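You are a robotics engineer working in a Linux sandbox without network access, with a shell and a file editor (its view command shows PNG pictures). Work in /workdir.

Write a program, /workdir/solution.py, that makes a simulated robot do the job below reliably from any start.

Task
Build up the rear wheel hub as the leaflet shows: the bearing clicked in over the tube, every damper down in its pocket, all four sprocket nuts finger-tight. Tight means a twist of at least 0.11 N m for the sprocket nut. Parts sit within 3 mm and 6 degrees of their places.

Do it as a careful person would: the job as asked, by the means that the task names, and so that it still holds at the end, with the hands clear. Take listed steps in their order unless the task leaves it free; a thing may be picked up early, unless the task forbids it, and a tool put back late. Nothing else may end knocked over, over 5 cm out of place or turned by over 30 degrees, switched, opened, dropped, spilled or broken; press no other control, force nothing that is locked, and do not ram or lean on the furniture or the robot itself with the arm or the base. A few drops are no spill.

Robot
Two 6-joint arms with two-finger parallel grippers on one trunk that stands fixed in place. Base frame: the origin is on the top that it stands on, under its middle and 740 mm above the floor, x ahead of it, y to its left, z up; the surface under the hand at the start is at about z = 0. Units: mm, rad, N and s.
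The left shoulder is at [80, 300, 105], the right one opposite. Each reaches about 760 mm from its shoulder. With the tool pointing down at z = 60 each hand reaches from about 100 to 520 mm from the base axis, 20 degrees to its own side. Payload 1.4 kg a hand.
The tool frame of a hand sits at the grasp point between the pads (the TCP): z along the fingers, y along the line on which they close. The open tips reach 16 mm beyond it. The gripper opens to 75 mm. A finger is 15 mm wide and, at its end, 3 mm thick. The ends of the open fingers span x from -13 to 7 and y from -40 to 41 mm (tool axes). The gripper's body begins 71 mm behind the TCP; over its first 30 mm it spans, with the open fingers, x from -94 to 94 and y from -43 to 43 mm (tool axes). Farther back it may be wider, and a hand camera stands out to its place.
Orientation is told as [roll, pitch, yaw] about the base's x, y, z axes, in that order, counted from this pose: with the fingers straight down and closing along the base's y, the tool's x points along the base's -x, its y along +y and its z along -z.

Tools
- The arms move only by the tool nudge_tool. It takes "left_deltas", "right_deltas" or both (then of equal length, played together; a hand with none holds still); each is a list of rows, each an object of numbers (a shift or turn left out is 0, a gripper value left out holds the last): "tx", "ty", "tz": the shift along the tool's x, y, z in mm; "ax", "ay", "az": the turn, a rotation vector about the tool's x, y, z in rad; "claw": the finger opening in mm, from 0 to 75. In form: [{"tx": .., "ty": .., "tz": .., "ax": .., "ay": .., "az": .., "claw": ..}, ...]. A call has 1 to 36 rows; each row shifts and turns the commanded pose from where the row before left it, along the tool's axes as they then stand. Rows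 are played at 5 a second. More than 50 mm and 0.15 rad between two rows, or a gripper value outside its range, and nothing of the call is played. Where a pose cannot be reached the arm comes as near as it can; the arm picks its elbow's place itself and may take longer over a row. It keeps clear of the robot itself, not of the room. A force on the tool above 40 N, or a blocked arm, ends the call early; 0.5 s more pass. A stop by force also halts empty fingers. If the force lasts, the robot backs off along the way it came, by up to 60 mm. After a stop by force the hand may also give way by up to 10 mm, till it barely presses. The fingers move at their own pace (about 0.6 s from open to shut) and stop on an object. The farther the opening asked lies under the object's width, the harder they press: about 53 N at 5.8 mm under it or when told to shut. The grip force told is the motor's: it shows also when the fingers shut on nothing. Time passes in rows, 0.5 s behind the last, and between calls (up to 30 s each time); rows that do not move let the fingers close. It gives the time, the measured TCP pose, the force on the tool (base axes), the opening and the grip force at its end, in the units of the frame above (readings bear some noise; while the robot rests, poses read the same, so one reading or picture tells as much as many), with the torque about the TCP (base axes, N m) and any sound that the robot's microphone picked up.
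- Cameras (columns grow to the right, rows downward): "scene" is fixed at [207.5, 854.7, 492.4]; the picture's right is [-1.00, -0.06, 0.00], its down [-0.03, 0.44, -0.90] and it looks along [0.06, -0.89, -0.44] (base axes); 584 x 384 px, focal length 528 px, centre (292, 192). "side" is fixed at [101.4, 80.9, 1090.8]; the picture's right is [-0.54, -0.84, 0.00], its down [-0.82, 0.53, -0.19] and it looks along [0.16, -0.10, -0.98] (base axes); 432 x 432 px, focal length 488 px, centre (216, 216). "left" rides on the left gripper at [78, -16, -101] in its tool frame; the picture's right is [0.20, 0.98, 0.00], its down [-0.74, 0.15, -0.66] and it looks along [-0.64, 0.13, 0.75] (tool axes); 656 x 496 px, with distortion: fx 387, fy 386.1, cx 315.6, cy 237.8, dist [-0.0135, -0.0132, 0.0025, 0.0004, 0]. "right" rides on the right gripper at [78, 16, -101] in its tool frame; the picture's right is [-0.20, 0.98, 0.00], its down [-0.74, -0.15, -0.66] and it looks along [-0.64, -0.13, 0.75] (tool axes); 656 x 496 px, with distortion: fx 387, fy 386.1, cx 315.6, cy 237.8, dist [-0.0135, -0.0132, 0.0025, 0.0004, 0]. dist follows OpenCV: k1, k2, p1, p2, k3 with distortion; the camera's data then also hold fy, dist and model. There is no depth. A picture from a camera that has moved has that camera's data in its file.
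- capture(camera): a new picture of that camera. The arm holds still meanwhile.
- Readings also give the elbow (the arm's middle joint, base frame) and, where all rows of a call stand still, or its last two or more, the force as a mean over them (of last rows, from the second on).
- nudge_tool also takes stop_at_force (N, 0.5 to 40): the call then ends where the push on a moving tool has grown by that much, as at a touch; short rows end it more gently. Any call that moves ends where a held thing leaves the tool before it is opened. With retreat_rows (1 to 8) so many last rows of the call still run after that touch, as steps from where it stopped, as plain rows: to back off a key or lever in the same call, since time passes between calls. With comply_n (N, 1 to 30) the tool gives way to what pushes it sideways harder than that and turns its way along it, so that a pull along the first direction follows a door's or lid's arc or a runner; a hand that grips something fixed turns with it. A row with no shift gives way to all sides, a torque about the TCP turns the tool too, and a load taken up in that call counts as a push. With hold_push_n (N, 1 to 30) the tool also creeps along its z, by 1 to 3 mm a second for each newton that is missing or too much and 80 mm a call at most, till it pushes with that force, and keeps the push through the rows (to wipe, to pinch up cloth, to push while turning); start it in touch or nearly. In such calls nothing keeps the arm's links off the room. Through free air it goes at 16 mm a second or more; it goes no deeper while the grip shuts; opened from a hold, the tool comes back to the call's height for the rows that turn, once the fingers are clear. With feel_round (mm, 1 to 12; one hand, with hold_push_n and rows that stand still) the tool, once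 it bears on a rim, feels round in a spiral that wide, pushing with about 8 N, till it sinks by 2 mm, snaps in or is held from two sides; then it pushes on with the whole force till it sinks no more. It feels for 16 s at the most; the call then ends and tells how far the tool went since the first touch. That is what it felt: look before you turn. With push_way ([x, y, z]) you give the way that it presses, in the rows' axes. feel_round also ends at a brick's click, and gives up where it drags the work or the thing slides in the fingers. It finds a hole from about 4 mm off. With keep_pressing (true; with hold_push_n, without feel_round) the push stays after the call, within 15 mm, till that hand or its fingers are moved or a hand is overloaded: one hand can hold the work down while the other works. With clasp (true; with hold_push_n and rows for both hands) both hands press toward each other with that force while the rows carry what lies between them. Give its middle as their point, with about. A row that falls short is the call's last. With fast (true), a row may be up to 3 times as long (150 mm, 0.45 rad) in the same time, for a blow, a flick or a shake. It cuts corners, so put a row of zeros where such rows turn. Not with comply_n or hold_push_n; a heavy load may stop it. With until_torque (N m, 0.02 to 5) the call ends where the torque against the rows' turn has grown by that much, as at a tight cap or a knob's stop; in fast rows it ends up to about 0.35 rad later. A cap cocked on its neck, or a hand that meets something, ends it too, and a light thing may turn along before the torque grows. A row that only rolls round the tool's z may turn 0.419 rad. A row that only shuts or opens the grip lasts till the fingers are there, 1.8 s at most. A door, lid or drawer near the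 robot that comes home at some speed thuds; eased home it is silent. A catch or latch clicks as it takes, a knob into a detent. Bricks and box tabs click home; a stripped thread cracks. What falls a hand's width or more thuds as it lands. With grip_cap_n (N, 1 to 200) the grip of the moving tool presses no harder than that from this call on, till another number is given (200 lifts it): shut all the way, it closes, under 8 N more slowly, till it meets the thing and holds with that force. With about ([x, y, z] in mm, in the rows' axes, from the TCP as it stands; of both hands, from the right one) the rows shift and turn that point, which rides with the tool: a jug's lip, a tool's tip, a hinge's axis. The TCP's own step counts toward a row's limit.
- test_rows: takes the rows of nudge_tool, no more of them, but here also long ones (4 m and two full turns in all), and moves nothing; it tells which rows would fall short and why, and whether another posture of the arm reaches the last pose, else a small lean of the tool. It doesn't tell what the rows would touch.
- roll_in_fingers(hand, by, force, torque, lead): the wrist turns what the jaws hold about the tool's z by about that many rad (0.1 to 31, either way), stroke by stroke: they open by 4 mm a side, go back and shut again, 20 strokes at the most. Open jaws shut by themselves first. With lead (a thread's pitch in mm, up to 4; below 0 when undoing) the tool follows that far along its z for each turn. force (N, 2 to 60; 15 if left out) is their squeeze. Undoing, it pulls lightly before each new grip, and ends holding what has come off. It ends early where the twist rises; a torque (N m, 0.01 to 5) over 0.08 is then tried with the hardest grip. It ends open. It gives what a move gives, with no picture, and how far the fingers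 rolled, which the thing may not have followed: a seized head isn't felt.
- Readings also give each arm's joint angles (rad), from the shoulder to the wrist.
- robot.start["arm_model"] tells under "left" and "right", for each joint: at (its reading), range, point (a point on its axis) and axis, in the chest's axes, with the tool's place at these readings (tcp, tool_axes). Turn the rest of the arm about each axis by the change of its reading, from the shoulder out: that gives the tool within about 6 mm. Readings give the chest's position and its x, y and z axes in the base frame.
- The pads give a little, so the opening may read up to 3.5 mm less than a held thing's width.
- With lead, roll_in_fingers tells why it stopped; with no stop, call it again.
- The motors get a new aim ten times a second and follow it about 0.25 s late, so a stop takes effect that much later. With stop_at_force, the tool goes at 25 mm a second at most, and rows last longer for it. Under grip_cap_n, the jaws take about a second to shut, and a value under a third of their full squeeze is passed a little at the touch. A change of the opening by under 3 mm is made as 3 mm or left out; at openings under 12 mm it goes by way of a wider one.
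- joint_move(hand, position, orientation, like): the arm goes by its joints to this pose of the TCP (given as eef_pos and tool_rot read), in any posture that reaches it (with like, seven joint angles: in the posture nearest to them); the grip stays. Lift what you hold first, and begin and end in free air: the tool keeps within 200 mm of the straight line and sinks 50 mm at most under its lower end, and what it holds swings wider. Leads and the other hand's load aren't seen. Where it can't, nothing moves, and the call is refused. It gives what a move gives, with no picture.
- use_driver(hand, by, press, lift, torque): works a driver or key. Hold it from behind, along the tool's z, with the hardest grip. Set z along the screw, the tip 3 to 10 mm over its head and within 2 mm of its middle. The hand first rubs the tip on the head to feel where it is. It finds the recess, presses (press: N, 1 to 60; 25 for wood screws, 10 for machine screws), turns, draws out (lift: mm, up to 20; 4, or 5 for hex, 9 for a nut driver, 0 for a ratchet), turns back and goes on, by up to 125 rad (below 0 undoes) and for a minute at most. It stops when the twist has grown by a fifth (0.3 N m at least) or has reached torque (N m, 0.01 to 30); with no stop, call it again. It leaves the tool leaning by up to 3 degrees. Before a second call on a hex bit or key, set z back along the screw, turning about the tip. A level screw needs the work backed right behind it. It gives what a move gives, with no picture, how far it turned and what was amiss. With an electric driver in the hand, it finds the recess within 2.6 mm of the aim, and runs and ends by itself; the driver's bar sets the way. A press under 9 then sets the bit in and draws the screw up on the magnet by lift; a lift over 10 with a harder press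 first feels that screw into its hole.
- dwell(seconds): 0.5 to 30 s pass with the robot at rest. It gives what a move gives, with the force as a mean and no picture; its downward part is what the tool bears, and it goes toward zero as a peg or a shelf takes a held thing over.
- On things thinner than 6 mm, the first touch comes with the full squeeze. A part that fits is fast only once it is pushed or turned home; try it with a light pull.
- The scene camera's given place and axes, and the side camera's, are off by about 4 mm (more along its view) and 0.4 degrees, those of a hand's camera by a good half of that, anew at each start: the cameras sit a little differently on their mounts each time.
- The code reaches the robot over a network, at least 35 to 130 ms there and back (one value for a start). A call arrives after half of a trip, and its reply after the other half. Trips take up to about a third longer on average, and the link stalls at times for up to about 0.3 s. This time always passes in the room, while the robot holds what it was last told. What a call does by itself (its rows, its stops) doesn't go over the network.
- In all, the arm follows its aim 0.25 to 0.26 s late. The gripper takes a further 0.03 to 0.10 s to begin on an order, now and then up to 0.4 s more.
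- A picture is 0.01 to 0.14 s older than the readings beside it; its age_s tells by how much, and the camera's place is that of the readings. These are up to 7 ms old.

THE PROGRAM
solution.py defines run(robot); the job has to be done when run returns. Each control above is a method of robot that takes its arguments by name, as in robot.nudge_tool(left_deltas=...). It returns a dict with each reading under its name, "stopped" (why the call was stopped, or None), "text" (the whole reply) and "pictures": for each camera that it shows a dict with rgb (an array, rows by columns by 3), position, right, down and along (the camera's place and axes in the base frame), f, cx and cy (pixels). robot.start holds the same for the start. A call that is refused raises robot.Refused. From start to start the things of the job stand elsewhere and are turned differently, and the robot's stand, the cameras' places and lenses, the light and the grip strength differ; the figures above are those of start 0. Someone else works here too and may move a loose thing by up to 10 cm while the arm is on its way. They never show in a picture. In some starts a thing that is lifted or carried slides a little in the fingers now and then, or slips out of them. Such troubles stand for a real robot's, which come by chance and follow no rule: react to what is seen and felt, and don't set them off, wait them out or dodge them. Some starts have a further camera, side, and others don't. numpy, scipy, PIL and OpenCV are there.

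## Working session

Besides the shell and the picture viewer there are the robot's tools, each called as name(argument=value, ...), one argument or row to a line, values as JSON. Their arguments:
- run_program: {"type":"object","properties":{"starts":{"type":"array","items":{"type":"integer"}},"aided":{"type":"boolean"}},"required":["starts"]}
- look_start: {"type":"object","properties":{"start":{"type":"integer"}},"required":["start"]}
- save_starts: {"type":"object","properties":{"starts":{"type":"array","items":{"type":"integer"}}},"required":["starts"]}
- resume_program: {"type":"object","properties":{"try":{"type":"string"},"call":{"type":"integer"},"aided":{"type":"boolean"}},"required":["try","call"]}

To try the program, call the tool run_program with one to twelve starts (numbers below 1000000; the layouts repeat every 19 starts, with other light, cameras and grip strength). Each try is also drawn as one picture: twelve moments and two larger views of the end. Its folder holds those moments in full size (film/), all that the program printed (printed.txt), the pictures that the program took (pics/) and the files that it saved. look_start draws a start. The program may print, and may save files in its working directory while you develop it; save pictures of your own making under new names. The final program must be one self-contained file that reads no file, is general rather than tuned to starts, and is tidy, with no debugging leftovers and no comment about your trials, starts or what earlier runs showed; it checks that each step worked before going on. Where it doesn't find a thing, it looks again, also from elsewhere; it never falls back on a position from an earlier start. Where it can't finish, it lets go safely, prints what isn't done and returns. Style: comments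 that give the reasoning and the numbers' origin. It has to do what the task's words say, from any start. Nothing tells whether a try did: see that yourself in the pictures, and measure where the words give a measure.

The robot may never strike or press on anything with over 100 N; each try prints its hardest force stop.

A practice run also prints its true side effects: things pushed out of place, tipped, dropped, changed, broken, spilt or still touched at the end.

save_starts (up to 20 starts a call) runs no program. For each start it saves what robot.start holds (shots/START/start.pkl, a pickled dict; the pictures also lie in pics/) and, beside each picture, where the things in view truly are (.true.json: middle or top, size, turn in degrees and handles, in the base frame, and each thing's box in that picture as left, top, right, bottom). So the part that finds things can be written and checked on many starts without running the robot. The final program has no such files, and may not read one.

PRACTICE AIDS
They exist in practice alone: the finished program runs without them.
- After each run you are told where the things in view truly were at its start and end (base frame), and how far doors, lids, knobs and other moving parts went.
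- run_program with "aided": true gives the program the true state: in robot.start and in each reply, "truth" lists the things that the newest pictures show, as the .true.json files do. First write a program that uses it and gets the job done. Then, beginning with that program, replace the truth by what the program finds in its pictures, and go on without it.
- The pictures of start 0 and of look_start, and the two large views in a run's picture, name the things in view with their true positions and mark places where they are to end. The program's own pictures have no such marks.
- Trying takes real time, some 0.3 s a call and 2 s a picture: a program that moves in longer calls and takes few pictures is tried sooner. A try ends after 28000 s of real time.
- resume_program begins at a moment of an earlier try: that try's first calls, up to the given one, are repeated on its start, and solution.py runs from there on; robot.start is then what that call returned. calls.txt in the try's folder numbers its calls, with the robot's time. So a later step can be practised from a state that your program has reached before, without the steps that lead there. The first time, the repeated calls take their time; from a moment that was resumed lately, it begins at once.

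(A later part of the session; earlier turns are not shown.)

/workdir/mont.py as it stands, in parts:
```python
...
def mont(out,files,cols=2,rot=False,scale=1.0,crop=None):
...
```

```bash
cd /workdir && cat src/50_landmarks.py src/55_parts.py lib.py dev/*.py t2.py t3.py tr.py mont.py
```

```text
# ---------------------------------------------------------------- the big things, and calibration by them

CELL = 2.0
MAP_X, MAP_Y = np.arange(0, 700, CELL), np.arange(-640, 640, CELL)
LEVEL_SPREAD = [0.004, 0.004, 0.2, 10, 10, 1.0]  # of a thing that stands on a known level
FEET = {HUB: MAT_TOP, CARRIER: BOARD_TOP, SPROCKET: 26.0}  # the sprocket waits on pegs


def map_points(z):
    x, y = np.meshgrid(MAP_X, MAP_Y, indexing="ij")
    return np.stack([x, y, np.full_like(x, z)], -1)


def from_above(view, z):
    """The picture laid out on a level: (colours, which cells it shows)."""
    points = map_points(z)
    shown = view.shows(points[::4, ::4], 3.0).astype(np.uint8)
    shown = cv2.erode(cv2.resize(shown, points.shape[1::-1], interpolation=cv2.INTER_NEAREST), np.ones((5, 5)))
    return view.sample(view.tone, view.pixels(points)), shown > 0


def peaks_of(image, apart, above):
    """The local maxima's (row, column), the highest first."""
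    found = np.argwhere((image >= cv2.dilate(image, np.ones((apart, apart)))) & (image > above))
    return found[np.argsort(-image[tuple(found.T)])]


def levelled(pose, z):
    return shift(pose[0, 3], pose[1, 3], z) @ turn(Z, yaw_of(pose))


def find_fingers(arm, pictures):
    """Where the open fingers truly stand before the camera: (pose in the camera's frame, share of edges found)."""
    shape, views = finger_shape(), [View(picture, arm.mount) for picture in pictures]
    starts = [slid(shape, np.eye(4), view, 24, 1.5, level=False)[1] for view in views]
    fits = [Fit(shape, start, views, [0.004] * 3 + [3] * 3, (5, 3, 2, 2), np.eye(4)) for start in starts[:4]]
    best = max(fits, key=lambda fit: fit.share)
    return inverse(arm.mount) @ best.pose, best.share


def round_centres(view):
    """Pixels that many edges point at from 59 or 23 mm away, as the rims and bosses of the big things do."""
    colours, shown = from_above(view, 55)
    slopes = np.stack([cv2.Sobel(colours.sum(2), -1, *order) / 24 for order in ((0, 1), (1, 0))], -1)
    strength = np.linalg.norm(slopes, axis=2) * shown
    cells = np.argwhere(strength > 0.015)
    ways, weights = unit(slopes[tuple(cells.T)]), np.minimum(strength[tuple(cells.T)], 0.04)
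    votes = np.zeros(shown.shape, np.float32)
    for radius, worth in ((59, 1.0), (-59, 1.0), (23, 2.0), (-23, 2.0)):
        at = np.clip(np.rint(cells + ways * radius / CELL).astype(int), 0, np.array(shown.shape) - 1)
        np.add.at(votes, tuple(at.T), worth * weights)
    votes = cv2.GaussianBlur(votes, (0, 0), 1.5) - cv2.GaussianBlur(votes, (0, 0), 6)
    points = [map_points(55)[tuple(cell)] for cell in peaks_of(votes, 25, 0.06)]
    return [view.pixels(point) for point in points if 120 < point[0] < 520][:3]


def fit_big(kind, view, pixel, rough):
    """The best fit of a big thing whose top's middle shows at this pixel. rough: the camera isn't calibrated."""
    guesses = []
    for lift in (-16, 0, 16) if rough else (0,):
        middle = view.on_level(pixel, FEET[kind] + lift + 0.9 * kind.height)[0]
        stand = shift(middle[0], middle[1], FEET[kind] + lift)
        stand = slid(kind.shape, stand, view, 14, 2)[1]
        guesses.append(max((slid(kind.shape, stand @ turn(Z, yaw), view, 4, 2) for yaw in np.arange(0, 90, 7.5) * DEG),
                           key=lambda guess: guess[0]))
    spread = [0.06, 0.06, 0.1, 20, 20, 20] if rough else LEVEL_SPREAD
    return max((Fit(kind.shape, pose, [view], spread, (6, 5, 4, 3, 2, 2)) for _, pose in guesses), key=lambda fit: fit.count)


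def convincing(fit):
    return fit.share > 0.55 and fit.count > 0.35 * len(fit.shape.edges)


def big_things_in(view, kinds, rough):
    for pixel in round_centres(view):
        for kind in kinds:
            fit = fit_big(kind, view, pixel, rough)
            if convincing(fit):
                yield kind, fit
                break


def find_board(views):
    """The board is where the picture is redder than green; the table is the other way round."""
    wood = np.zeros((len(MAP_X), len(MAP_Y)), np.float32)
    for view in views:
        colours, shown = from_above(view, BOARD_TOP)
        wood += shown * np.clip(40 * (colours[..., 0] - colours[..., 1]), -1, 1)
    wood, size, tried = np.clip(wood, -1, 1), tuple(int(side) for side in 2 * BOARD_HALF[::-1] / CELL), []
    for yaw in np.arange(-12, 12.1, 1.0):
        turning = cv2.getRotationMatrix2D((len(MAP_Y) / 2, len(MAP_X) / 2), -yaw, 1)
        sums = cv2.blur(cv2.warpAffine(wood, turning, wood.shape[::-1]), size, borderType=cv2.BORDER_CONSTANT)
        _, best, _, cell = cv2.minMaxLoc(sums)
        column, row = cv2.invertAffineTransform(turning) @ [*cell, 1]
        tried.append((best, MAP_X[0] + row * CELL, MAP_Y[0] + column * CELL, yaw))
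    best, x, y, yaw = max(tried)
    return Thing(BOARD, shift(x, y) @ turn(Z, yaw * DEG)) if best > 0.25 else None


def sight(calibration, views, landmarks, reach, blur=1.0):
    """Adds the sightings of landmarks that are known to within reach pixels."""
    for view in views:
        for landmark in landmarks:
            view.behind([other for other in landmarks if other is not landmark and other.kind is not BOARD])
            shape, pose = landmark.kind.shape, landmark.pose
            if reach > 4 and landmark.kind is not BOARD:
                pose = slid(shape, pose, view, reach, 1.5)[1]
            rounds = (reach, 0.6 * reach, 3, 2, 2) if landmark.kind is BOARD else (4, 3, 2, 2)
            fit = Fit(shape, pose, [view], [0.02] * 3 + [10] * 3, rounds)
            if fit.share > 0.5 and fit.count > (12 if landmark.kind is BOARD else 30):
                calibration.add(view, landmark, fit, blur)


def calibrate(calibration, views):
    """Finds the board and the big things, and the arms' errors along with them. Returns them by kind."""
    sightings = [(kind, fit, view) for view in views for kind, fit in big_things_in(view.behind([]), FEET, True)]
    landmarks = {}
    for kind, fit, view in sorted(sightings, key=lambda sighting: -sighting[1].count):
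        landmark = landmarks.setdefault(kind, Thing(kind, levelled(fit.pose, FEET[kind])))
        fit = aligned(fit, landmark)
        calibration.add(view, landmark, fit, 3.0)
    note("first sightings", [(kind.name, view.arm.name[0], round(fit.share, 2)) for kind, fit, view in sightings])
    if not landmarks:
        return landmarks
    calibration.solve()
    board = find_board([view.behind([]) for view in views])
    if board:
        landmarks[BOARD] = board
    for reach, blur in ((20, 3.0), (8, 1.5), (3, 1.0)):
        calibration.sightings.clear()
        sight(calibration, views, list(landmarks.values()), reach, blur)
        misfits = calibration.solve()
        note("sightings", len(misfits), "misfit", np.median(misfits).round(1), misfits.max().round(1))
    return landmarks


def aligned(fit, thing):
    """The fit, turned by the thing's symmetry to lie nearest to its known pose."""
    period = 2 * np.pi / thing.kind.folds
    offset = yaw_of(inverse(thing.pose) @ fit.pose)
    fit.pose = fit.pose @ turn(Z, wrap(offset, period) - offset)
    return fit
# ---------------------------------------------------------------- finding the small parts

# How each kind can rest on a flat top: (turn from upright, yaws that look different in degrees).
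ALL_ROUND, HALF_ROUND = range(0, 360, 15), range(0, 180, 15)
ON_SIDE, ON_HEAD = turn(Y, 90 * DEG), turn(X, np.pi)
NUT_ON_SIDE = turn(Y, 100 * DEG) @ turn(Z, 30 * DEG)  # on its flange and one flat's upper edge
RESTS = {
    TUBE: [(np.eye(4), [0]), (ON_SIDE, HALF_ROUND)],
    COLLAR: [(np.eye(4), [0]), (ON_SIDE, HALF_ROUND)],
    BEARING: [(np.eye(4), [0]), (ON_SIDE, HALF_ROUND)],
    NUT: [(np.eye(4), [0, 15, 30, 45]), (NUT_ON_SIDE, ALL_ROUND), (ON_HEAD, [0, 30])],
    DAMPER: [(np.eye(4), ALL_ROUND), (ON_HEAD, ALL_ROUND), (ON_SIDE, ALL_ROUND), (inverse(ON_SIDE), ALL_ROUND)],
}


def set_on(kind, attitude, x, y, level):
    """The pose of a thing turned so, with its middle over (x, y) and its lowest point on the level."""
    middle = apply(attitude, kind.middle)
    return shift(x - middle[0], y - middle[1], level - apply(attitude, kind.points)[:, 2].min()) @ attitude


def over_board(board, point):
    """How far the point lies inside the board's nearest edge, and the way out over that edge."""
    local = apply(inverse(board.pose), point)[:2]
    axis = np.argmin(BOARD_HALF - np.abs(local))
    return (BOARD_HALF - np.abs(local))[axis], board.pose[:3, axis] * np.sign(local[axis])


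def guesses_at(kind, view, pixel, board, upright_only=False):
    """The poses that a thing may have whose middle shows at this pixel: (pose, whether it rests flat)."""
    inside, outward = over_board(board, view.on_level(pixel, 15)[0])
    levels = [level for level, fits in ((BOARD_TOP, inside > -8), (0.0, inside < 3)) if fits]
    rests = [(rest, yaws, level, True) for rest, yaws in RESTS[kind][:1 if upright_only else None] for level in levels]
    guesses = [(turn(Z, yaw * DEG) @ rest, level, flat) for rest, yaws, level, flat in rests for yaw in yaws]
    if kind in (BEARING, DAMPER) and -32 < inside < 6:
        leans = [turn(np.cross(Z, outward), lean * DEG) for lean in (20, 35, 50)]
        guesses += [(lean @ turn(Z, yaw * DEG), 0.0, False) for lean in leans for yaw in RESTS[kind][0][1]]
    for attitude, level, flat in guesses:
        height = apply(set_on(kind, attitude, 0, 0, level), kind.middle)[2]
        yield set_on(kind, attitude, *view.on_level(pixel, height)[0, :2], level), flat


def evidence(shape, pose, view):
    """How much edge a pose explains: pixels of it that show, less pixels that are missing. Also the mean contrast."""
    edges = carried(pose, view.edges_of(shape, pose))
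    if len(edges) < 8:
        return 0.0, 0.0
    pixels, normals, polar = view.trace(edges)
    slope = view.contrast(pixels[:, None] + normals[:, None] * np.array([-2.0, 0.0, 2.0])[:, None], normals, polar)
    # A soft slope, as of a shadow or a stain, is no edge.
    sharp = np.maximum(slope[:, 1] - 0.8 * np.minimum(slope[:, 0], slope[:, 2]), 0)
    shown = sharp / (sharp + 1.2 * view.faint)
    apart = np.linalg.norm(pixels[:, None] - pixels, axis=2)
    lengths = 8 / np.maximum(1 - apart / 8, 0).sum(1)
    return float(lengths @ (shown - 0.4)), float(lengths @ shown / lengths.sum())


def tones_of(kind, pose, view):
    """The colours on a thing, and those around it."""
    eye = apply(inverse(pose), place(view.pose))
    across = unit(np.cross(kind.middle - eye, [0.3, 0.2, 1]))
    steps = np.linspace(-1, 1, 15) * (np.linalg.norm(kind.points - kind.middle, axis=1).max() + 9)
    grid = kind.middle + steps[:, None, None] * across + steps[:, None] * unit(np.cross(across, kind.middle - eye))
    grid = grid.reshape(-1, 3)
    colours = view.sample(view.tone, view.pixels(apply(pose, grid))[None])[0]
    shown = view.shows(apply(pose, grid))
    on, near = (covers(kind.bulk, eye, grid, grown, True) for grown in (-1.0, 4.0))
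    return colours[on & shown], colours[~near & shown]


def looks_like(kind, pose, view):
    on, around = tones_of(kind, pose, view)
    if len(on) < 4 or len(around) < 10:
        return False
    brightness = on.mean(1) / np.percentile(around.mean(1), 60)
    orange = (on[:, 0] > 1.2 * on[:, 1]) & (on[:, 1] > 1.15 * on[:, 2])
    if kind.shape.dark:
        return np.percentile(brightness, 75) < 0.92 and orange.mean() < 0.05
    return orange.mean() > 0.08 if kind is BEARING else orange.mean() < 0.05


class Sighting:
    def __init__(self, kind, pose, flat, view):
        spread = [0.01, 0.01, 0.2, 10, 10, 1.0] if flat else [0.15, 0.15, 0.2, 10, 10, 2.5]
        self.kind, self.flat, self.view = kind, flat, view
        self.fit = Fit(kind.shape, pose, [view], spread, (4, 3, 2, 2))
        self.pose = self.fit.pose
        self.score, self.contrast = evidence(kind.shape, self.pose, view)


def sightings_at(view, pixel, kinds, board):
    """What may lie at a pixel, the likeliest first."""
    scale = view.focal[0] / np.linalg.norm(view.on_level(pixel, 15)[0] - place(view.pose))
    sightings = []
    for kind in kinds:
        reach = (20 if kind is DAMPER else 11 if kind in (TUBE, BEARING) else 7) * scale
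        slides = []
        for pose, flat in guesses_at(kind, view, pixel, board):
            pose = slid(kind.shape, pose, view, reach, max(1.5, reach / 9))[1]
            pose = slid(kind.shape, pose, view, 2, 1)[1]
            slides.append((evidence(kind.shape, pose, view)[0], pose, flat))
        slides.sort(key=lambda slide: -slide[0])
        sightings += [Sighting(kind, pose, flat, view) for _, pose, flat in slides[:5]]
    return sorted((one for one in sightings if looks_like(one.kind, one.pose, view)), key=lambda one: -one.score)


def odd_spots(view, board):
    """Where the picture stands out from its surroundings: (how much, point, how much darker it is)."""
    colours, shown = from_above(view, 12)
    logs = np.log(np.maximum(colours, 0.1))
    parts = np.stack([logs.mean(2), 3 * (logs[..., 0] - logs[..., 1]), 3 * (logs[..., 1] - logs[..., 2])], -1).astype(np.float32)
    local = np.abs(apply(inverse(board.pose), map_points(12))[..., :2]) - BOARD_HALF
    odd = np.zeros_like(parts)
    for ground in (local.max(2) < -1.5, local.max(2) > 1.5):
        weight = ground & shown
        if weight.sum() > 200:
            usual = np.median(parts[weight], axis=0)
            plain = (weight & (np.linalg.norm(parts - usual, axis=2) < 0.3)).astype(np.float32)[..., None]
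            smooth = cv2.blur(parts * plain, (31, 31)) + 0.02 * usual
            odd[weight] = (parts - smooth / (cv2.blur(plain, (31, 31))[..., None] + 0.02))[weight]
    size = cv2.GaussianBlur(np.linalg.norm(odd, axis=2), (0, 0), 2.0)
    darkness = cv2.GaussianBlur(-odd[..., 0], (0, 0), 2.0)
    return [(size[tuple(cell)], map_points(12)[tuple(cell)], darkness[tuple(cell)]) for cell in peaks_of(size, 9, 0.1)]
# dev: loads all src parts into this namespace
import glob,pickle,json,time
for _f in sorted(glob.glob('/workdir/src/[1-9]*.py')): exec(compile(open(_f).read(),_f,'exec'))
np.set_printoptions(suppress=True,linewidth=200,precision=2)
from mont import mont
def tool_of(p,R):
    T=shift(*p); T[:3,:3]=R; return T
def dots(v,edges,sc=2,col=(0,255,0),im=None,gm=1):
    if im is None: im=cv2.resize((255*(v.rgb[:,:,::-1]/255)**gm).astype(np.uint8),None,fx=sc,fy=sc,interpolation=cv2.INTER_CUBIC)
    if len(edges):
      for u in (v.pixels(edges[:,:3])+.5)*sc-.5:
        if abs(u).max()<5000: cv2.circle(im,(int(round(u[0]*16)),int(round(u[1]*16))),12,col,-1,cv2.LINE_AA,4)
    return im
def overlay(v,shape,pose,sc=2,col=(0,255,0),im=None,gm=1): return dots(v,carried(pose,v.edges_of(shape,pose)),sc,col,im,gm)
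def around(v,im,p,sc,half):
    u=(v.pixels(np.array(p,float))*sc).astype(int); h=int(half*sc); b=cv2.copyMakeBorder(im,3000,3000,3000,3000,0) if (u<h).any() or u[0]+h>im.shape[1] or u[1]+h>im.shape[0] else None
    if b is not None: u=np.clip(u,-2000,3000)+3000; im=b
    return im[u[1]-h:u[1]+h,u[0]-h:u[0]+h].copy()
def shape_ba(make,g0,items,spread,reaches,gsd):
    """items: list of [views, pose, expected]; refines shared shape parameters g and poses"""
    g=np.array(g0,float); P6=np.diag(np.array(spread,float)**-2.)
    for reach in reaches:
        H=np.diag(np.array(gsd,float)**-2.); b=H@(g-g0); keep=[]; shares=[]
        for it in items:
            views,pose,exp=it[:3]; A=P6.copy(); bx=P6@difference(pose,exp); B=np.zeros((6,len(g)))
            for v in views:
                full=make(g,v); eye=apply(inverse(pose),place(v.pose)); E=v.edges_of(full,pose)
                if len(E)<3: continue
                d=np.linalg.norm(E[:,None,:3]-full.edges[None,:,:3],axis=2) if len(full.inner)==0 else np.linalg.norm(E[:,None,:3]-np.vstack([full.edges,full.inner])[None,:,:3],axis=2)
                idx=d.argmin(1); ok=d.min(1)<1e-6; E=E[ok]; idx=idx[ok]
                px,n,found=v.match(carried(pose,E),reach); f=Fit.__new__(Fit); f.pose=pose
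                e,J=f.linearised(v,E[found,:3],px[found],n[found]); w=1/(1+(e/max(.5,reach/4))**2); shares.append(np.exp(-e**2).sum()/len(E))
                Jg=[]
                for j in range(len(g)):
                    s2=make(g+np.eye(len(g))[j]*.01,v); Jg.append((f.linearised(v,np.vstack([s2.edges,s2.inner])[idx][found,:3],px[found],n[found])[0]-e)/.01)
                Jg=np.array(Jg).T; A+=J.T@(J*w[:,None]); bx+=J.T@(w*e); B+=J.T@(Jg*w[:,None]); H+=Jg.T@(Jg*w[:,None]); b+=Jg.T@(w*e)
            Ai=np.linalg.inv(A); H-=B.T@Ai@B; b-=B.T@Ai@bx; keep.append((Ai,B,bx))
        dg=-np.linalg.solve(H,b); g=g+dg
        for it,(Ai,B,bx) in zip(items,keep): it[1]=moved(it[1],-Ai@(bx+B@dg))
    print('share',np.mean(shares).round(2),np.min(shares).round(2),g)
    return g
def load_calls(folder):
    out=[]; f=open(f'/workdir/runs/{folder}/calls.pkl','rb')
    while True:
        try: n,kw,r=pickle.load(f)
        except EOFError: return out
        if isinstance(r,dict) and r.get('pictures'):
            for p in r['pictures'].values(): p['rgb']=cv2.imdecode(p['rgb'],1)
        out.append((n,kw,r))
class EndOfReplay(BaseException): pass
class Replay:
    """plays back a recorded run; strict=False ignores differing arguments"""
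    class Refused(Exception): pass
    def __init__(s,folder,strict=False):
        s.calls=load_calls(folder); s.start=s.calls[0][2]; s.n=0; s.strict=strict
    def __getattr__(s,name):
        def call(**kw):
            if s.n+1>=len(s.calls) or s.calls[s.n+1][0]!=name: raise EndOfReplay(s.n)
            s.n+=1; r=s.calls[s.n][2]
            if isinstance(r,str): raise s.Refused(r)
            return r
        return call
def survey_views(folder):
    R=Replay(folder); arms={k:Arm(R,k) for k in ('left','right')}; views=[]; truth={}
    for n,kw,r in R.calls:
        for t in (r.get('truth') or []) if isinstance(r,dict) else []: truth[(t['name'],tuple(t['centre']))]=t
        if n=='capture':
            a=arms[kw['camera']]; R.calls[R.n+1:R.n+1]=[]; p=r['pictures'][a.name]
            a.joints=backward(a.side,camera_pose(p)@inverse(a.mount)); views.append(HandView(a,p))
    return R,list(arms.values()),views,list(truth.values())
def note(*a): print(*a)
NAMES={'black rubber damper':'damper','sprocket nut':'nut','long distance tube':'tube','sprocket carrier':'carrier','gold sprocket':'sprocket','short black axle collar':'collar','orange wheel bearing':'bearing','rear wheel hub':'hub','hub parts board':'board'}
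def calibrated(s):
    R,arms,views,truth=survey_views(f'007_start{s}')
    A,P=pickle.load(open(f'/workdir/runs/007_start{s}/cal.pkl','rb'))
    for a,(e,f) in zip(arms,A): a.errors,a.fingers=e,f
    L={k:Thing(k,P[k.name]) for k in (BOARD,HUB,CARRIER,SPROCKET)}
    b=[t for t in truth if 'board' in t['name']][0]['centre']; W=L[BOARD].pose@shift(-b[0],-b[1],0)
    T=[(NAMES[t['name']],apply(W,t['centre']),t) for t in truth if NAMES.get(t['name']) in ('damper','nut','tube','collar','bearing')]
    for v in views: v.behind([L[HUB],L[CARRIER],L[SPROCKET]])
    return arms,views,L,T,W
SURVEY = np.array([[-0.1, -0.2, 1.76, 1.4, -0.42, 1.86], [0.12, -0.46, 1.98, 1.41, -0.45, 1.93],
                   [0.06, -0.33, 1.89, 1.41, 0.46, -1.03], [0.64, 0.39, 1.14, 1.12, 0.47, -1.77], [0.71, 0.24, 1.29, 1.32, 0.45, -1.88],
                   [0.0, -0.74, 1.97, 1.41, 0.17, -1.19], [-0.35, -0.55, 2.02, 1.41, 0.46, -1.76]])
PARK = np.array([-0.35, -0.55, 1.9, 1.4, 0, 0])
def run(robot):
    L, R = Arm(robot, 'left'), Arm(robot, 'right')
    own = lambda A, q: q * [-A.side, 1, 1, 1, -A.side, -A.side]
    L.play(L.filled([own(L, PARK)]))
    for A in (R, L):
        for q in SURVEY:
            try: A.play(A.filled([own(A, q)]))
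            except Blocked as e: note(q, e, A.reply['text'][-200:])
            A.look()
        A.play(A.filled([own(A, PARK)]))


# ---- development only: records every call and reply
import pickle as _pickle, sys as _sys, time as _time, traceback as _traceback
_run = run
class _Recorder:
    def __init__(s, robot):
        s.robot, s.Refused, s.start = robot, robot.Refused, robot.start
        s.file = open('calls.pkl', 'wb'); s.n = 0; s.dump('start', {}, robot.start)
    def dump(s, name, kw, r):
        if isinstance(r, dict) and r.get('pictures'):
            r = dict(r, pictures={k: dict(p, rgb=cv2.imencode('.png', p['rgb'])[1]) for k, p in r['pictures'].items() if k in ('left', 'right')})
        _pickle.dump((name, kw, r), s.file); s.file.flush()
    def __getattr__(s, name):
        def call(**kw):
            s.n += 1
            try: r = getattr(s.robot, name)(**kw)
            except s.Refused as e:
                s.dump(name, kw, 'REFUSED ' + str(e)); raise
            s.dump(name, kw, r); return r
        return call
def run(robot):
    global note
    rec = _Recorder(robot); log = open('log.txt', 'w'); t0 = _time.time()
    np.set_printoptions(suppress=True, linewidth=200, precision=2)
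    def note(*a): print('[%d %ds]' % (rec.n, _time.time() - t0), *a, file=log, flush=True)
    try: _run(rec)
    except Exception:
        note(_traceback.format_exc()); print(_traceback.format_exc()[-700:])
    note('end')
from lib import *
import sys
for s in sys.argv[1:]:
    R,arms,views,truth=survey_views(f'007_start{s}'); t=time.time()
    for a in arms:
        pics=[r['pictures'][a.name] for n,kw,r in R.calls if n=='capture' and kw['camera']==a.name]
        a.fingers,sh=find_fingers(a,pics); print('fingers',round(sh,2),difference(a.mount@a.fingers,np.eye(4))*[1000,1000,1000,1,1,1])
    print(time.time()-t); C=Calibration(arms); L=calibrate(C,views); print(time.time()-t)
    for k,m in L.items(): print(k.name,place(m.pose),round(yaw_of(m.pose)/DEG,1),end='; ')
    print([t['centre'] for t in truth if 'wheel hub' in t['name']])
    for a in arms: print((a.errors/ERROR_SPREAD).round(1))
    pickle.dump(([(a.errors,a.fingers) for a in arms],{k.name:m.pose for k,m in L.items()}),open(f'runs/007_start{s}/cal.pkl','wb'))
from lib import *
import sys
for s in sys.argv[1:]:
    arms,views,L,T,W=calibrated(s); t0=time.time()
    for name,p,t in T:
        vs=[v for v in views if v.shows(p+np.r_[ring_points(22,0,8),[[0,0,0]]]).all()]
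        vs.sort(key=lambda v:np.linalg.norm(place(v.pose)-p)**2/(v.pose[2,3]-p[2]))
        out=''
        for v in vs[:2]:
            sp=[(round(float(a),2),round(float(d),2)) for a,q,d in odd_spots(v,L[BOARD]) if np.linalg.norm(v.pixels(q)-v.pixels(p))<(30 if name=='damper' else 15)][:1]
            S=sightings_at(v,v.pixels(p)+[3,2],list(RESTS),L[BOARD]); seen=[]; out+=' | '+v.arm.name[0]+str(sp)
            for x in S:
                if x.kind not in seen and len(seen)<2: seen.append(x.kind); out+=' %s t%d e%.0f s%.0f c%.2f sh%.2f;'%(x.kind.name[:4],tilt_of(x.pose)/DEG,np.linalg.norm(apply(x.pose,x.kind.middle)-p),x.score,x.contrast,x.fit.share)
        print(name[:4],t.get('tilt',0),len(vs),out)
    print(time.time()-t0)
import json,glob,numpy as np
def truth(s):
    out={}
    for f in glob.glob(f'/workdir/shots/{s}/pics/*.true.json'):
        for t in json.load(open(f))['things']:
            out[(t['name'],tuple(t['centre']))]=t
    return sorted(out.values(),key=lambda t:t['name'])
if __name__=='__main__':
  for s in range(19):
    print('---',s)
    short={'black rubber damper':'D','sprocket nut':'N','long distance tube':'TUBE','sprocket carrier':'CAR','gold sprocket':'SPR','short black axle collar':'COL','orange wheel bearing':'BRG','rear wheel hub':'HUB','hub parts board':'BOARD'}
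    l=[]
    for t in truth(s):
        if t['name'] in short:
            l.append('%s(%d,%d,%d y%d%s)'%(short[t['name']],*t['centre'],t.get('yaw',0),' t%d'%t['tilt'] if t.get('tilt') else ''))
        elif 'shirt' not in t['name']: l.append(str(t))
    print(' '.join(l))
import cv2,sys,numpy as np
def mont(out,files,cols=2,rot=False,scale=1.0,crop=None):
    ims=[]
    for f in files:
        im=cv2.imread(f) if isinstance(f,str) else f
        if crop: im=im[crop[1]:crop[3],crop[0]:crop[2]]
        if rot: im=im[::-1,::-1]
        im=np.ascontiguousarray(im)
        if scale!=1: im=cv2.resize(im,None,fx=scale,fy=scale,interpolation=cv2.INTER_CUBIC if scale>1 else cv2.INTER_AREA)
        if isinstance(f,str): cv2.putText(im,f.split('/')[-1][:-4],(3,14),0,0.5,(0,255,255),1)
        ims.append(im)
    h=max(i.shape[0] for i in ims); w=max(i.shape[1] for i in ims)
    ims=[cv2.copyMakeBorder(i,0,h-i.shape[0],0,w-i.shape[1],0) for i in ims]
    while len(ims)%cols: ims.append(np.zeros_like(ims[0]))
    cv2.imwrite(out,np.vstack([np.hstack(ims[i:i+cols]) for i in range(0,len(ims),cols)]))
```

View /workdir/start0/pics/000_side.png

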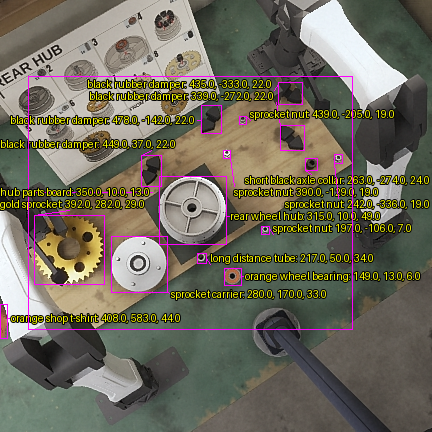

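View /workdir/start0/pics/000_scene.png

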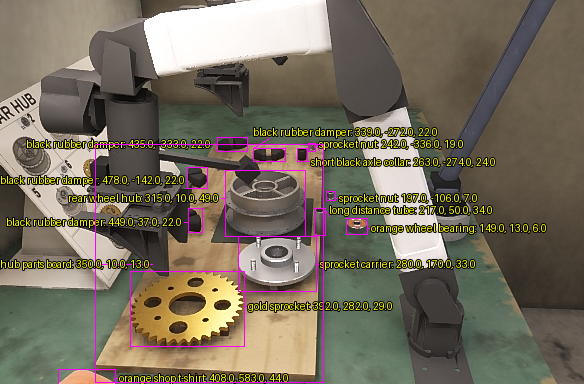

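```bash
cd /workdir && python3 tr.py; ls runs runs/007_start23 runs/007_start23/pics | head -80; ls v pics
```

```text
--- 0
D(478,-142,22 y29) D(449,37,22 y-144) D(339,-272,22 y-81) D(435,-333,22 y110) SPR(392,282,29 y-90) BOARD(350,10,13 y-90) TUBE(217,50,34 y-81) BRG(149,13,6 y-129) HUB(315,10,49 y-90) COL(263,-274,24 y-95) CAR(280,170,33 y-90) N(390,-129,19 y40) N(439,-205,19 y172) N(197,-106,7 y-58) N(242,-336,19 y88)
--- 1
D(463,2,22 y144) D(430,-95,22 y-2) D(328,-197,22 y109) D(256,-323,17 y-67 t25) SPR(392,332,29 y-90) BOARD(350,60,13 y-90) TUBE(185,-19,22 y-82) BRG(148,-94,6 y-161) HUB(315,60,49 y-90) COL(180,-202,12 y69) CAR(280,220,33 y-90) N(319,-135,19 y179) N(377,-51,19 y-150) N(203,97,7 y-133) N(417,-330,7 y-48)
--- 2
D(431,-15,22 y162) D(448,-117,22 y-152) D(445,-228,22 y149) D(307,-295,22 y-122) SPR(392,332,29 y-90) {'name': 'hub leaflet', 'centre': [628.0, 82.0, 133.0], 'size': [420.0, 193.0, 265.0], 'yaw': -90.0, 'tilt': 0, 'foot_top_z': [0.0, 265.0], 'box': [-32, 216, 275, 508]} BOARD(350,60,13 y-90) TUBE(158,65,22 y-9) BRG(127,-122,6 y-49) HUB(315,60,49 y-90) COL(223,-241,24 y-22) CAR(280,220,33 y-90) N(323,-109,19 y165) N(422,146,19 y130) N(119,-3,7 y-15) N(299,-231,19 y25)
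--- 3
D(395,-152,22 y80) D(452,125,22 y-143) D(312,-286,22 y34) D(411,-238,22 y-152) SPR(392,332,29 y-90) {'name': 'hub leaflet', 'centre': [622.0, -48.0, 133.0], 'size': [420.0, 193.0, 265.0], 'yaw': -91.0, 'tilt': 0, 'foot_top_z': [0.0, 265.0], 'box': [-32, 173, 111, 506]} BOARD(350,60,13 y-90) TUBE(260,-179,34 y53) BRG(196,-139,6 y105) HUB(315,60,49 y-90) COL(232,-274,24 y103) CAR(280,220,33 y-90) N(291,-117,19 y6) N(124,-184,7 y-138) N(477,-292,19 y-113)
--- 4
D(451,-82,22 y-175) D(444,-199,22 y-81) D(478,-393,22 y82) D(444,-476,16 y-105 t24) SPR(392,182,29 y-90) {'name': 'hub leaflet', 'centre': [619.0, -135.0, 133.0], 'size': [420.0, 193.0, 265.0], 'yaw': -87.0, 'tilt': 0, 'foot_top_z': [0.0, 265.0], 'box': [-32, 171, 36, 329]} BOARD(350,-90,13 y-90) TUBE(179,-45,9 y90 t90) BRG(109,-122,6 y-48) HUB(315,-90,49 y-90) COL(234,-347,24 y61) CAR(280,70,33 y-90) N(197,-205,7 y68) N(286,-386,19 y149)
--- 5
D(463,129,22 y-34) D(495,-188,17 y-6 t35) D(283,-247,22 y160) D(375,-375,17 y112 t22) SPR(392,282,29 y-90) BOARD(350,10,13 y-90) TUBE(178,-86,22 y-45) BRG(119,-36,6 y-120) HUB(315,10,49 y-90) COL(152,-260,12 y-69) CAR(280,170,33 y-90) N(293,-93,19 y42) N(460,50,19 y-12) N(153,16,7 y-100) N(484,-334,19 y-142)
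--- 6
D(426,-86,22 y96) D(300,-101,22 y162) D(412,-202,22 y-90) D(415,-291,22 y-44) SPR(392,332,29 y-90) {'name': 'hub leaflet', 'centre': [627.0, 71.0, 133.0], 'size': [420.0, 193.0, 265.0], 'yaw': -89.0, 'tilt': 0, 'foot_top_z': [0.0, 265.0], 'box': [-32, 172, 266, 508]} BOARD(350,60,13 y-90) TUBE(175,-115,22 y116) BRG(224,-163,18 y-161) HUB(315,60,49 y-90) COL(197,-256,12 y27) CAR(280,220,33 y-90) N(499,-14,8 y-12 t101) N(428,172,19 y-175) N(169,20,7 y-124) N(504,-184,7 y-61)
--- 7
D(461,5,22 y-55) D(299,-205,22 y12) D(480,-290,22 y121) D(308,-335,22 y169) SPR(392,282,29 y-90) BOARD(350,10,13 y-90) TUBE(185,-161,9 y90 t90) BRG(198,-20,12 y81 t21) HUB(315,10,49 y-90) COL(204,-261,12 y142) CAR(280,170,33 y-90) N(305,-137,19 y170) N(422,-69,19 y-31) N(103,-39,7 y161) N(350,-256,19 y-70)
--- 8
D(316,-225,22 y2) D(428,-89,22 y-22) D(415,-374,22 y29) D(234,-415,21 y3 t19) SPR(342,232,29 y-90) BOARD(300,-40,13 y-90) TUBE(137,-184,22 y159) BRG(221,-172,18 y138) HUB(265,-40,49 y-90) COL(142,-328,12 y116) CAR(230,120,33 y-90) N(353,119,19 y-137) N(386,16,19 y94) N(133,-64,7 y45) N(287,-386,19 y4)
--- 9
D(462,-95,22 y-50) D(412,-186,22 y90) D(412,-252,22 y-90) D(359,-350,22 y92) SPR(392,282,29 y-90) BOARD(350,10,13 y-90) TUBE(342,-222,34 y-73) BRG(223,-101,18 y140) HUB(315,10,49 y-90) COL(273,-279,24 y-73) CAR(280,170,33 y-90) N(474,32,19 y71) N(481,105,19 y149) N(115,-198,7 y-15) N(487,-384,7 y-42)
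--- 10
D(495,107,17 y-4 t36) D(310,-54,22 y114) D(283,-222,19 y177 t16) D(404,-232,10 y65) SPR(392,432,29 y-90) {'name': 'hub leaflet', 'centre': [623.0, 179.0, 133.0], 'size': [420.0, 193.0, 265.0], 'yaw': -90.0, 'tilt': 0, 'foot_top_z': [0.0, 265.0], 'box': [-32, 174, 377, 508]} BOARD(350,160,13 y-90) TUBE(183,35,22 y89) BRG(198,-41,12 y1 t21) HUB(315,160,49 y-90) COL(257,-139,24 y69) CAR(280,320,33 y-90) N(506,208,8 y-3 t101) N(378,27,19 y-14) N(140,76,7 y-170) N(204,-209,8 y75 t97)
--- 11
D(448,32,22 y-72) D(463,-119,22 y-129) D(499,-248,17 y25 t23) D(389,-303,22 y14) SPR(392,332,29 y-90) {'name': 'hub leaflet', 'centre': [625.0, 60.0, 133.0], 'size': [420.0, 193.0, 265.0], 'yaw': -90.0, 'tilt': 0, 'foot_top_z': [0.0, 265.0], 'box': [-32, 194, 243, 508]} BOARD(350,60,13 y-90) TUBE(150,-120,22 y-130) BRG(101,24,6 y-102) HUB(315,60,49 y-90) COL(233,-279,24 y-116) CAR(280,220,33 y-90) N(479,-58,19 y86) N(330,-37,19 y176) N(123,-73,7 y179) N(289,-269,19 y-4)
--- 12
D(317,-168,22 y-14) D(460,46,22 y-80) D(469,-240,22 y174) D(383,-287,22 y79) SPR(392,332,29 y-90) {'name': 'hub leaflet', 'centre': [620.0, 44.0, 133.0], 'size': [420.0, 193.0, 265.0], 'yaw': -91.0, 'tilt': 0, 'foot_top_z': [0.0, 265.0], 'box': [-32, 249, 241, 508]} BOARD(350,60,13 y-90) TUBE(152,-115,22 y-136) BRG(199,-140,12 y-90 t22) HUB(315,60,49 y-90) COL(244,-273,24 y79) CAR(280,220,33 y-90) N(462,148,19 y62) N(499,-330,7 y105)
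--- 13
D(480,-66,22 y179) D(412,-136,22 y90) D(385,-214,22 y-173) D(453,-331,17 y-147 t14) SPR(392,332,29 y-90) {'name': 'hub leaflet', 'centre': [625.0, 60.0, 133.0], 'size': [420.0, 193.0, 265.0], 'yaw': -90.0, 'tilt': 0, 'foot_top_z': [0.0, 265.0], 'box': [-32, 188, 253, 508]} BOARD(350,60,13 y-90) TUBE(179,98,22 y-96) BRG(129,-28,6 y-112) HUB(315,60,49 y-90) COL(280,-252,24 y178) CAR(280,220,33 y-90) N(500,26,7 y-75) N(412,72,19 y174) N(201,45,7 y111) N(439,-265,19 y62)
--- 14
D(388,-122,22 y38) D(460,1,22 y-118) D(291,-301,22 y-171) D(449,-274,22 y114) SPR(392,332,29 y-90) {'name': 'hub leaflet', 'centre': [616.0, 62.0, 133.0], 'size': [420.0, 193.0, 265.0], 'yaw': -89.0, 'tilt': 0, 'foot_top_z': [0.0, 265.0], 'box': [-32, 196, 242, 508]} BOARD(350,60,13 y-90) TUBE(182,-61,22 y26) BRG(201,-163,13 y-42 t24) HUB(315,60,49 y-90) COL(224,-215,24 y-21) CAR(280,220,33 y-90) N(477,121,19 y-34) N(473,-128,19 y-76) N(255,-60,19 y9) N(337,-307,19 y-85)
--- 15
D(434,-2,22 y-149) D(412,-236,22 y90) D(505,-356,16 y-32 t19) D(274,-430,17 y149 t18) SPR(392,232,29 y-90) BOARD(350,-40,13 y-90) TUBE(218,-106,34 y20) BRG(137,-48,6 y50) HUB(315,-40,49 y-90) COL(184,-348,12 y111) CAR(280,120,33 y-90) N(471,-110,19 y117) N(309,-221,19 y93) N(236,-194,19 y23) N(292,-355,19 y-68)
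--- 16
D(392,-5,22 y134) D(259,-246,22 y175) D(249,-426,16 y-114 t22) D(439,-432,10 y109) SPR(342,232,29 y-90) BOARD(300,-40,13 y-90) TUBE(127,-103,9 y91 t90) BRG(89,-64,6 y94) HUB(265,-40,49 y-90) COL(227,-318,24 y169) CAR(230,120,33 y-90) N(384,84,19 y-7) N(384,-117,19 y-101) N(120,7,7 y161) N(454,-285,7 y-91)
--- 17
D(472,72,22 y36) D(402,-154,22 y-111) D(359,-327,15 y89 t25) D(268,-286,22 y-95) SPR(392,332,29 y-90) {'name': 'hub leaflet', 'centre': [625.0, 60.0, 133.0], 'size': [420.0, 193.0, 265.0], 'yaw': -90.0, 'tilt': 0, 'foot_top_z': [0.0, 265.0], 'box': [-32, 233, 254, 508]} BOARD(350,60,13 y-90) TUBE(176,36,22 y174) BRG(169,95,6 y-136) HUB(315,60,49 y-90) COL(170,-223,12 y178) CAR(280,220,33 y-90) N(483,-108,19 y170) N(499,-157,7 y-162) N(183,-112,7 y-29) N(377,-283,19 y-22)
--- 18
D(498,6,19 y-19 t52) D(373,-153,22 y-163) D(270,-319,18 y113 t30) D(475,-202,22 y-57) SPR(392,332,29 y-90) {'name': 'hub leaflet', 'centre': [625.0, 60.0, 133.0], 'size': [420.0, 193.0, 265.0], 'yaw': -90.0, 'tilt': 0, 'foot_top_z': [0.0, 265.0], 'box': [-32, 178, 257, 508]} BOARD(350,60,13 y-90) TUBE(179,89,22 y-57) BRG(143,-27,6 y71) HUB(315,60,49 y-90) COL(186,-231,11 y90 t90) CAR(280,220,33 y-90) N(460,-94,19 y-4) N(381,-82,19 y-72) N(231,-146,19 y-27) N(442,-332,7 y88)
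runs:
002_start0
003_start0
003_start1
004_start0
004_start0_X.pkl
004_start1
004_start1_X.pkl
005_start0
006_start3
007_start23
007_start24
007_start25
007_start26
007_start27
007_start29
007_start31
007_start34
007_start35
007_start37
X2.pkl
X3.pkl
damper_g.pkl

runs/007_start23:
cal.pkl
calls.pkl
calls.txt
film
film.png
log.txt
pics
printed.txt
solution.py

runs/007_start23/pics:
000_left.json
000_left.png
000_right.json
000_right.png
000_scene.json
000_scene.png
000_side.json
000_side.png
003_right.json
003_right.png
006_right.json
006_right.png
009_right.json
009_right.png
011_right.json
011_right.png
013_right.json
013_right.png
016_right.json
016_right.png
018_right.json
018_right.png
022_left.json
022_left.png
024_left.json
024_left.png
028_left.json
028_left.png
030_left.json
030_left.png
032_left.json
032_left.png
035_left.json
035_left.png
037_left.json
037_left.png
pics:

v:
a.png
b.png
o1.txt
o2.txt
scene_a.png
scene_b.png
side_a.png
side_b.png
```

```bash
cd /workdir && cat shots/0/pics/000_side.true.json | head -c 2500; echo; python3 - <<'E'
import pickle
s=pickle.load(open('/workdir/shots/0/start.pkl','rb'))
print(s['text'][:1500]); print(s.keys())
E
```

```text
{"time_s": 0.0, "things": [{"name": "long distance tube", "centre": [217.0, 50.0, 34.0], "size": [19.0, 19.0, 44.0], "yaw": -81.0, "tilt": 0, "foot_top_z": [12.0, 56.0], "box": [197, 253, 206, 263]}, {"name": "black rubber damper", "centre": [478.0, -142.0, 22.0], "size": [34.0, 74.0, 20.0], "yaw": 29.0, "tilt": 0, "foot_top_z": [12.0, 32.0], "box": [201, 105, 221, 133]}, {"name": "black rubber damper", "centre": [449.0, 37.0, 22.0], "size": [34.0, 74.0, 20.0], "yaw": -144.0, "tilt": 0, "foot_top_z": [12.0, 32.0], "box": [141, 155, 161, 186]}, {"name": "black rubber damper", "centre": [339.0, -272.0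, 22.0], "size": [34.0, 74.0, 20.0], "yaw": -81.0, "tilt": 0, "foot_top_z": [12.0, 32.0], "box": [280, 125, 304, 150]}, {"name": "black rubber damper", "centre": [435.0, -333.0, 22.0], "size": [34.0, 74.0, 20.0], "yaw": 110.0, "tilt": 0, "foot_top_z": [12.0, 32.0], "box": [278, 82, 302, 104]}, {"name": "sprocket carrier", "centre": [280.0, 170.0, 33.0], "size": [120.0, 120.0, 41.0], "yaw": -90.0, "tilt": 0, "foot_top_z": [12.0, 53.0], "box": [111, 236, 167, 292]}, {"name": "gold sprocket", "centre": [392.0, 282.0, 29.0], "size": [149.0, 149.0, 6.0], "yaw": -90.0, "tilt": 0, "foot_top_z": [26.0, 32.0], "box": [34, 215, 104, 284]}, {"name": "short black axle collar", "centre": [263.0, -274.0, 24.0], "size": [22.0, 21.0, 24.0], "yaw": -95.0, "tilt": 0, "foot_top_z": [12.0, 36.0], "box": [305, 158, 317, 170]}, {"name": "orange wheel bearing", "centre": [149.0, 13.0, 6.0], "size": [37.0, 36.0, 12.0], "yaw": -129.0, "tilt": 0, "foot_top_z": [0.0, 12.0], "box": [224, 268, 241, 285]}, {"name": "sprocket nut", "centre": [390.0, -129.0, 19.0], "size": [17.0, 16.0, 13.0], "yaw": 40.0, "tilt": 0, "foot_top_z": [12.0, 25.0], "box": [223, 150, 230, 158]}, {"name": "sprocket nut", "centre": [439.0, -205.0, 19.0], "size": [17.0, 16.0, 13.0], "yaw": 172.0, "tilt": 0, "foot_top_z": [12.0, 25.0], "box": [239, 116, 246, 124]}, {"name": "sprocket nut", "centre": [197.0, -106.0, 7.0], "size": [17.0, 16.0, 13.0], "yaw": -58.0, "tilt": 0, "foot_top_z": [0.0, 13.0], "box": [261, 226, 269, 234]}, {"name": "sprocket nut", "centre": [242.0, -336.0, 19.0], "size": [17.0, 16.0, 13.0], "yaw": 88.0, "tilt": 0, "foot_top_z": [12.0, 25.0], "box": [334, 154, 342, 163]}, {"name": "orange shop t-shirt", "centre": [408.0, 583.0, 44.0], "corners": [[260.0, 648.0, 7.0], [307.0, 499.0, 2.0], [483.0, 520.0, 61.0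], [479.0, 673.0, 3.0]], "top_z": 144.0, "own_corners": [[400.0, 677.0, 3.0], [426.0, 573.0, 
time_s: 0.0
left_eef_pos: [397.3, 298.0, 132.0]
left_tool_rot: [-0.002, 0.002, 0.003]
left_contact_force: [-0.8, 0.1, 0.1]
left_ft_torque: [0.01, -0.04, -0.03]
left_gripper_width: 75.0
left_gripper_force: 0.0
left_joint angles: [0.005, 0.433, 0.0, 1.267, 1.442, 1.569, 0.007]
left_elbow: [191.0, 298.9, 345.0]
right_eef_pos: [398.2, -298.2, 130.8]
right_tool_rot: [0.001, 0.0, -0.002]
right_contact_force: [-0.7, 0.7, 0.0]
right_ft_torque: [0.03, 0.02, 0.0]
right_gripper_width: 75.0
right_gripper_force: 0.2
right_joint angles: [0.003, 0.435, 0.0, 1.271, 1.436, 1.569, 0.005]
right_elbow: [191.0, -299.8, 344.0]
chest position: [0.1, 0.1, 105.0]
chest axes: [[1.0, 0.0, 0.0], [0.0, 1.0, 0.0], [0.0, 0.0, 1.0]]
dict_keys(['stopped', 'text', 'time_s', 'left_eef_pos', 'left_tool_rot', 'left_contact_force', 'left_ft_torque', 'left_gripper_width', 'left_gripper_force', 'left_joint angles', 'left_elbow', 'right_eef_pos', 'right_tool_rot', 'right_contact_force', 'right_ft_torque', 'right_gripper_width', 'right_gripper_force', 'right_joint angles', 'right_elbow', 'chest position', 'chest axes', 'pictures', 'arm_model'])
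```

```bash
cd /workdir && python3 - <<'E'
from mont import mont
import glob
fs=sorted(glob.glob('runs/007_start29/pics/0[0-9][0-9]_right.png'))[1:]
mont('v/a.png',fs,cols=3,rot=True,scale=0.8)
fs=sorted(glob.glob('runs/007_start29/pics/0[0-9][0-9]_left.png'))[1:]
mont('v/b.png',fs,cols=3,rot=True,scale=0.8)
E
```

```text
(no output)
```

View /workdir/v/a.png

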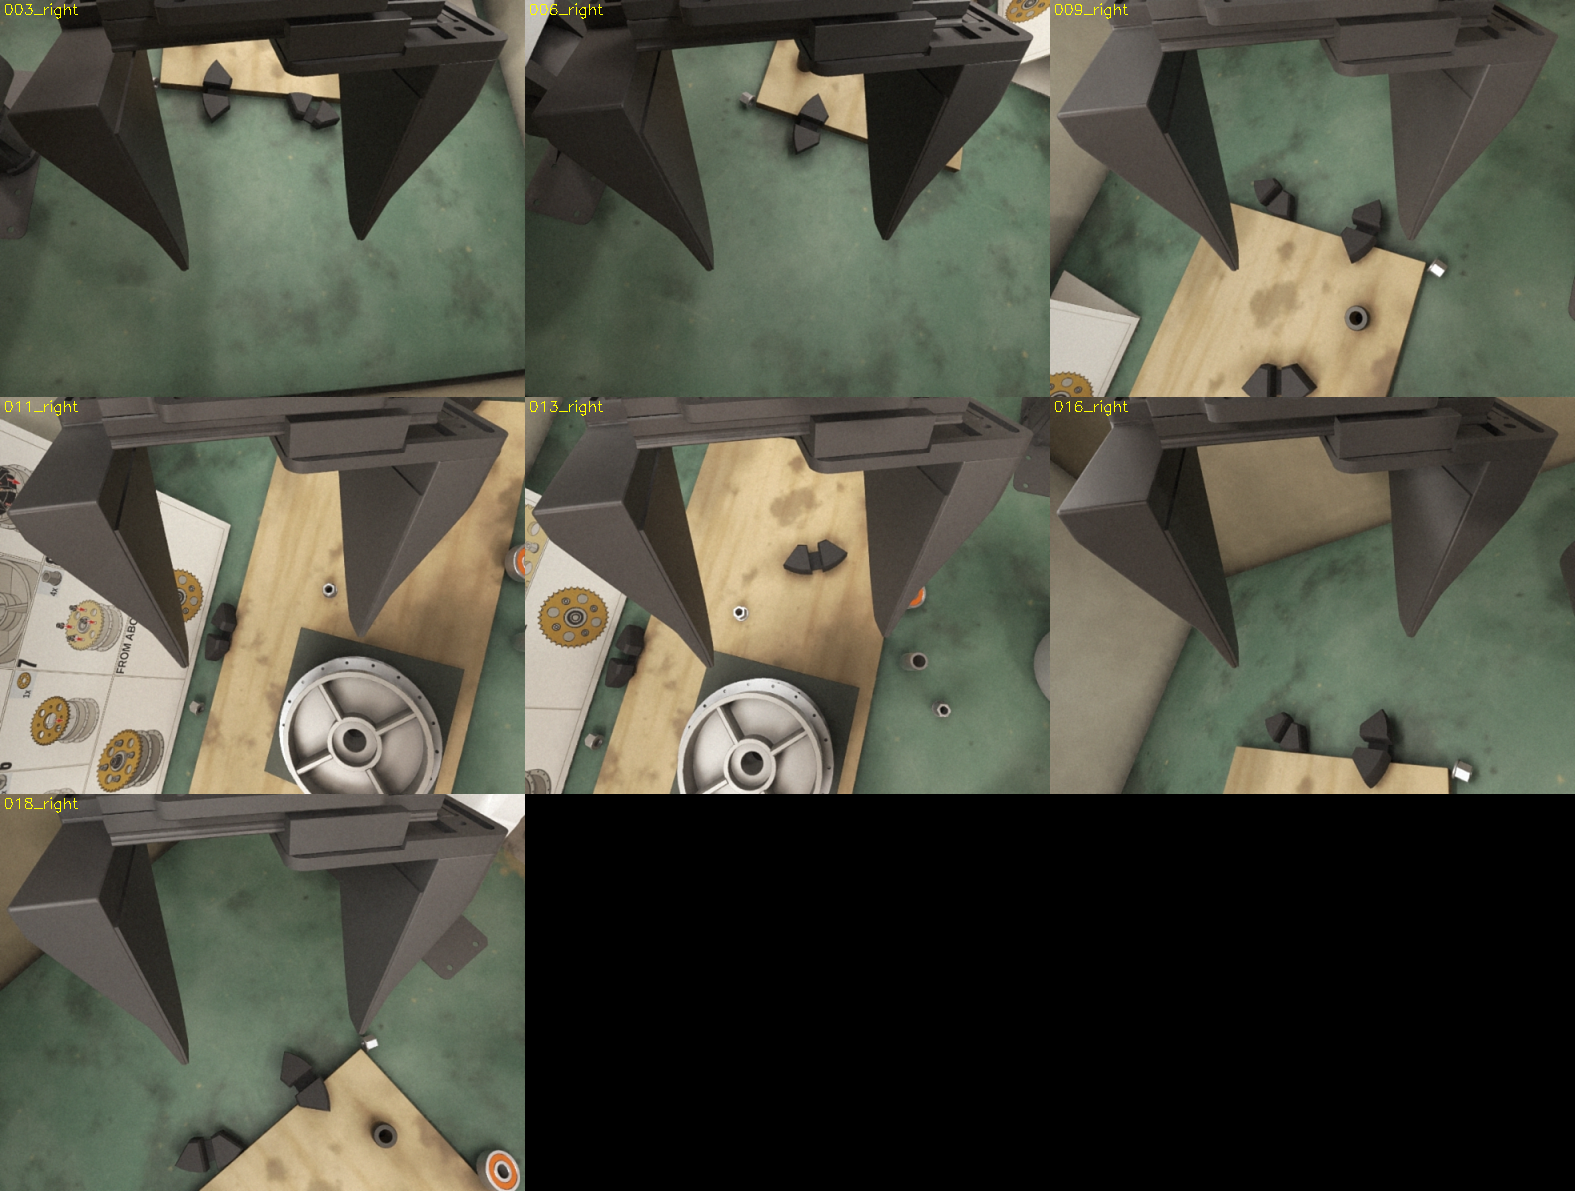

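```bash
cd /workdir && ls runs/003_start0/pics runs/002_start0/pics | head -60
```

```text
runs/002_start0/pics:
000_left.json
000_left.png
000_right.json
000_right.png
000_scene.json
000_scene.png
000_side.json
000_side.png
003_right.json
003_right.png
005_right.json
005_right.png
008_right.json
008_right.png
010_right.json
010_right.png
012_right.json
012_right.png
014_right.json
014_right.png
020_right.json
020_right.png
025_right.json
025_right.png
029_right.json
029_right.png
034_right.json
034_right.png
038_right.json
038_right.png
043_right.json
043_right.png
047_right.json
047_right.png
053_left.json
053_left.png
058_left.json
058_left.png
062_left.json
062_left.png
067_left.json
067_left.png
072_left.json
072_left.png

runs/003_start0/pics:
000_left.json
000_left.png
000_right.json
000_right.png
000_scene.json
000_scene.png
000_side.json
000_side.png
003_right.json
003_right.png
```

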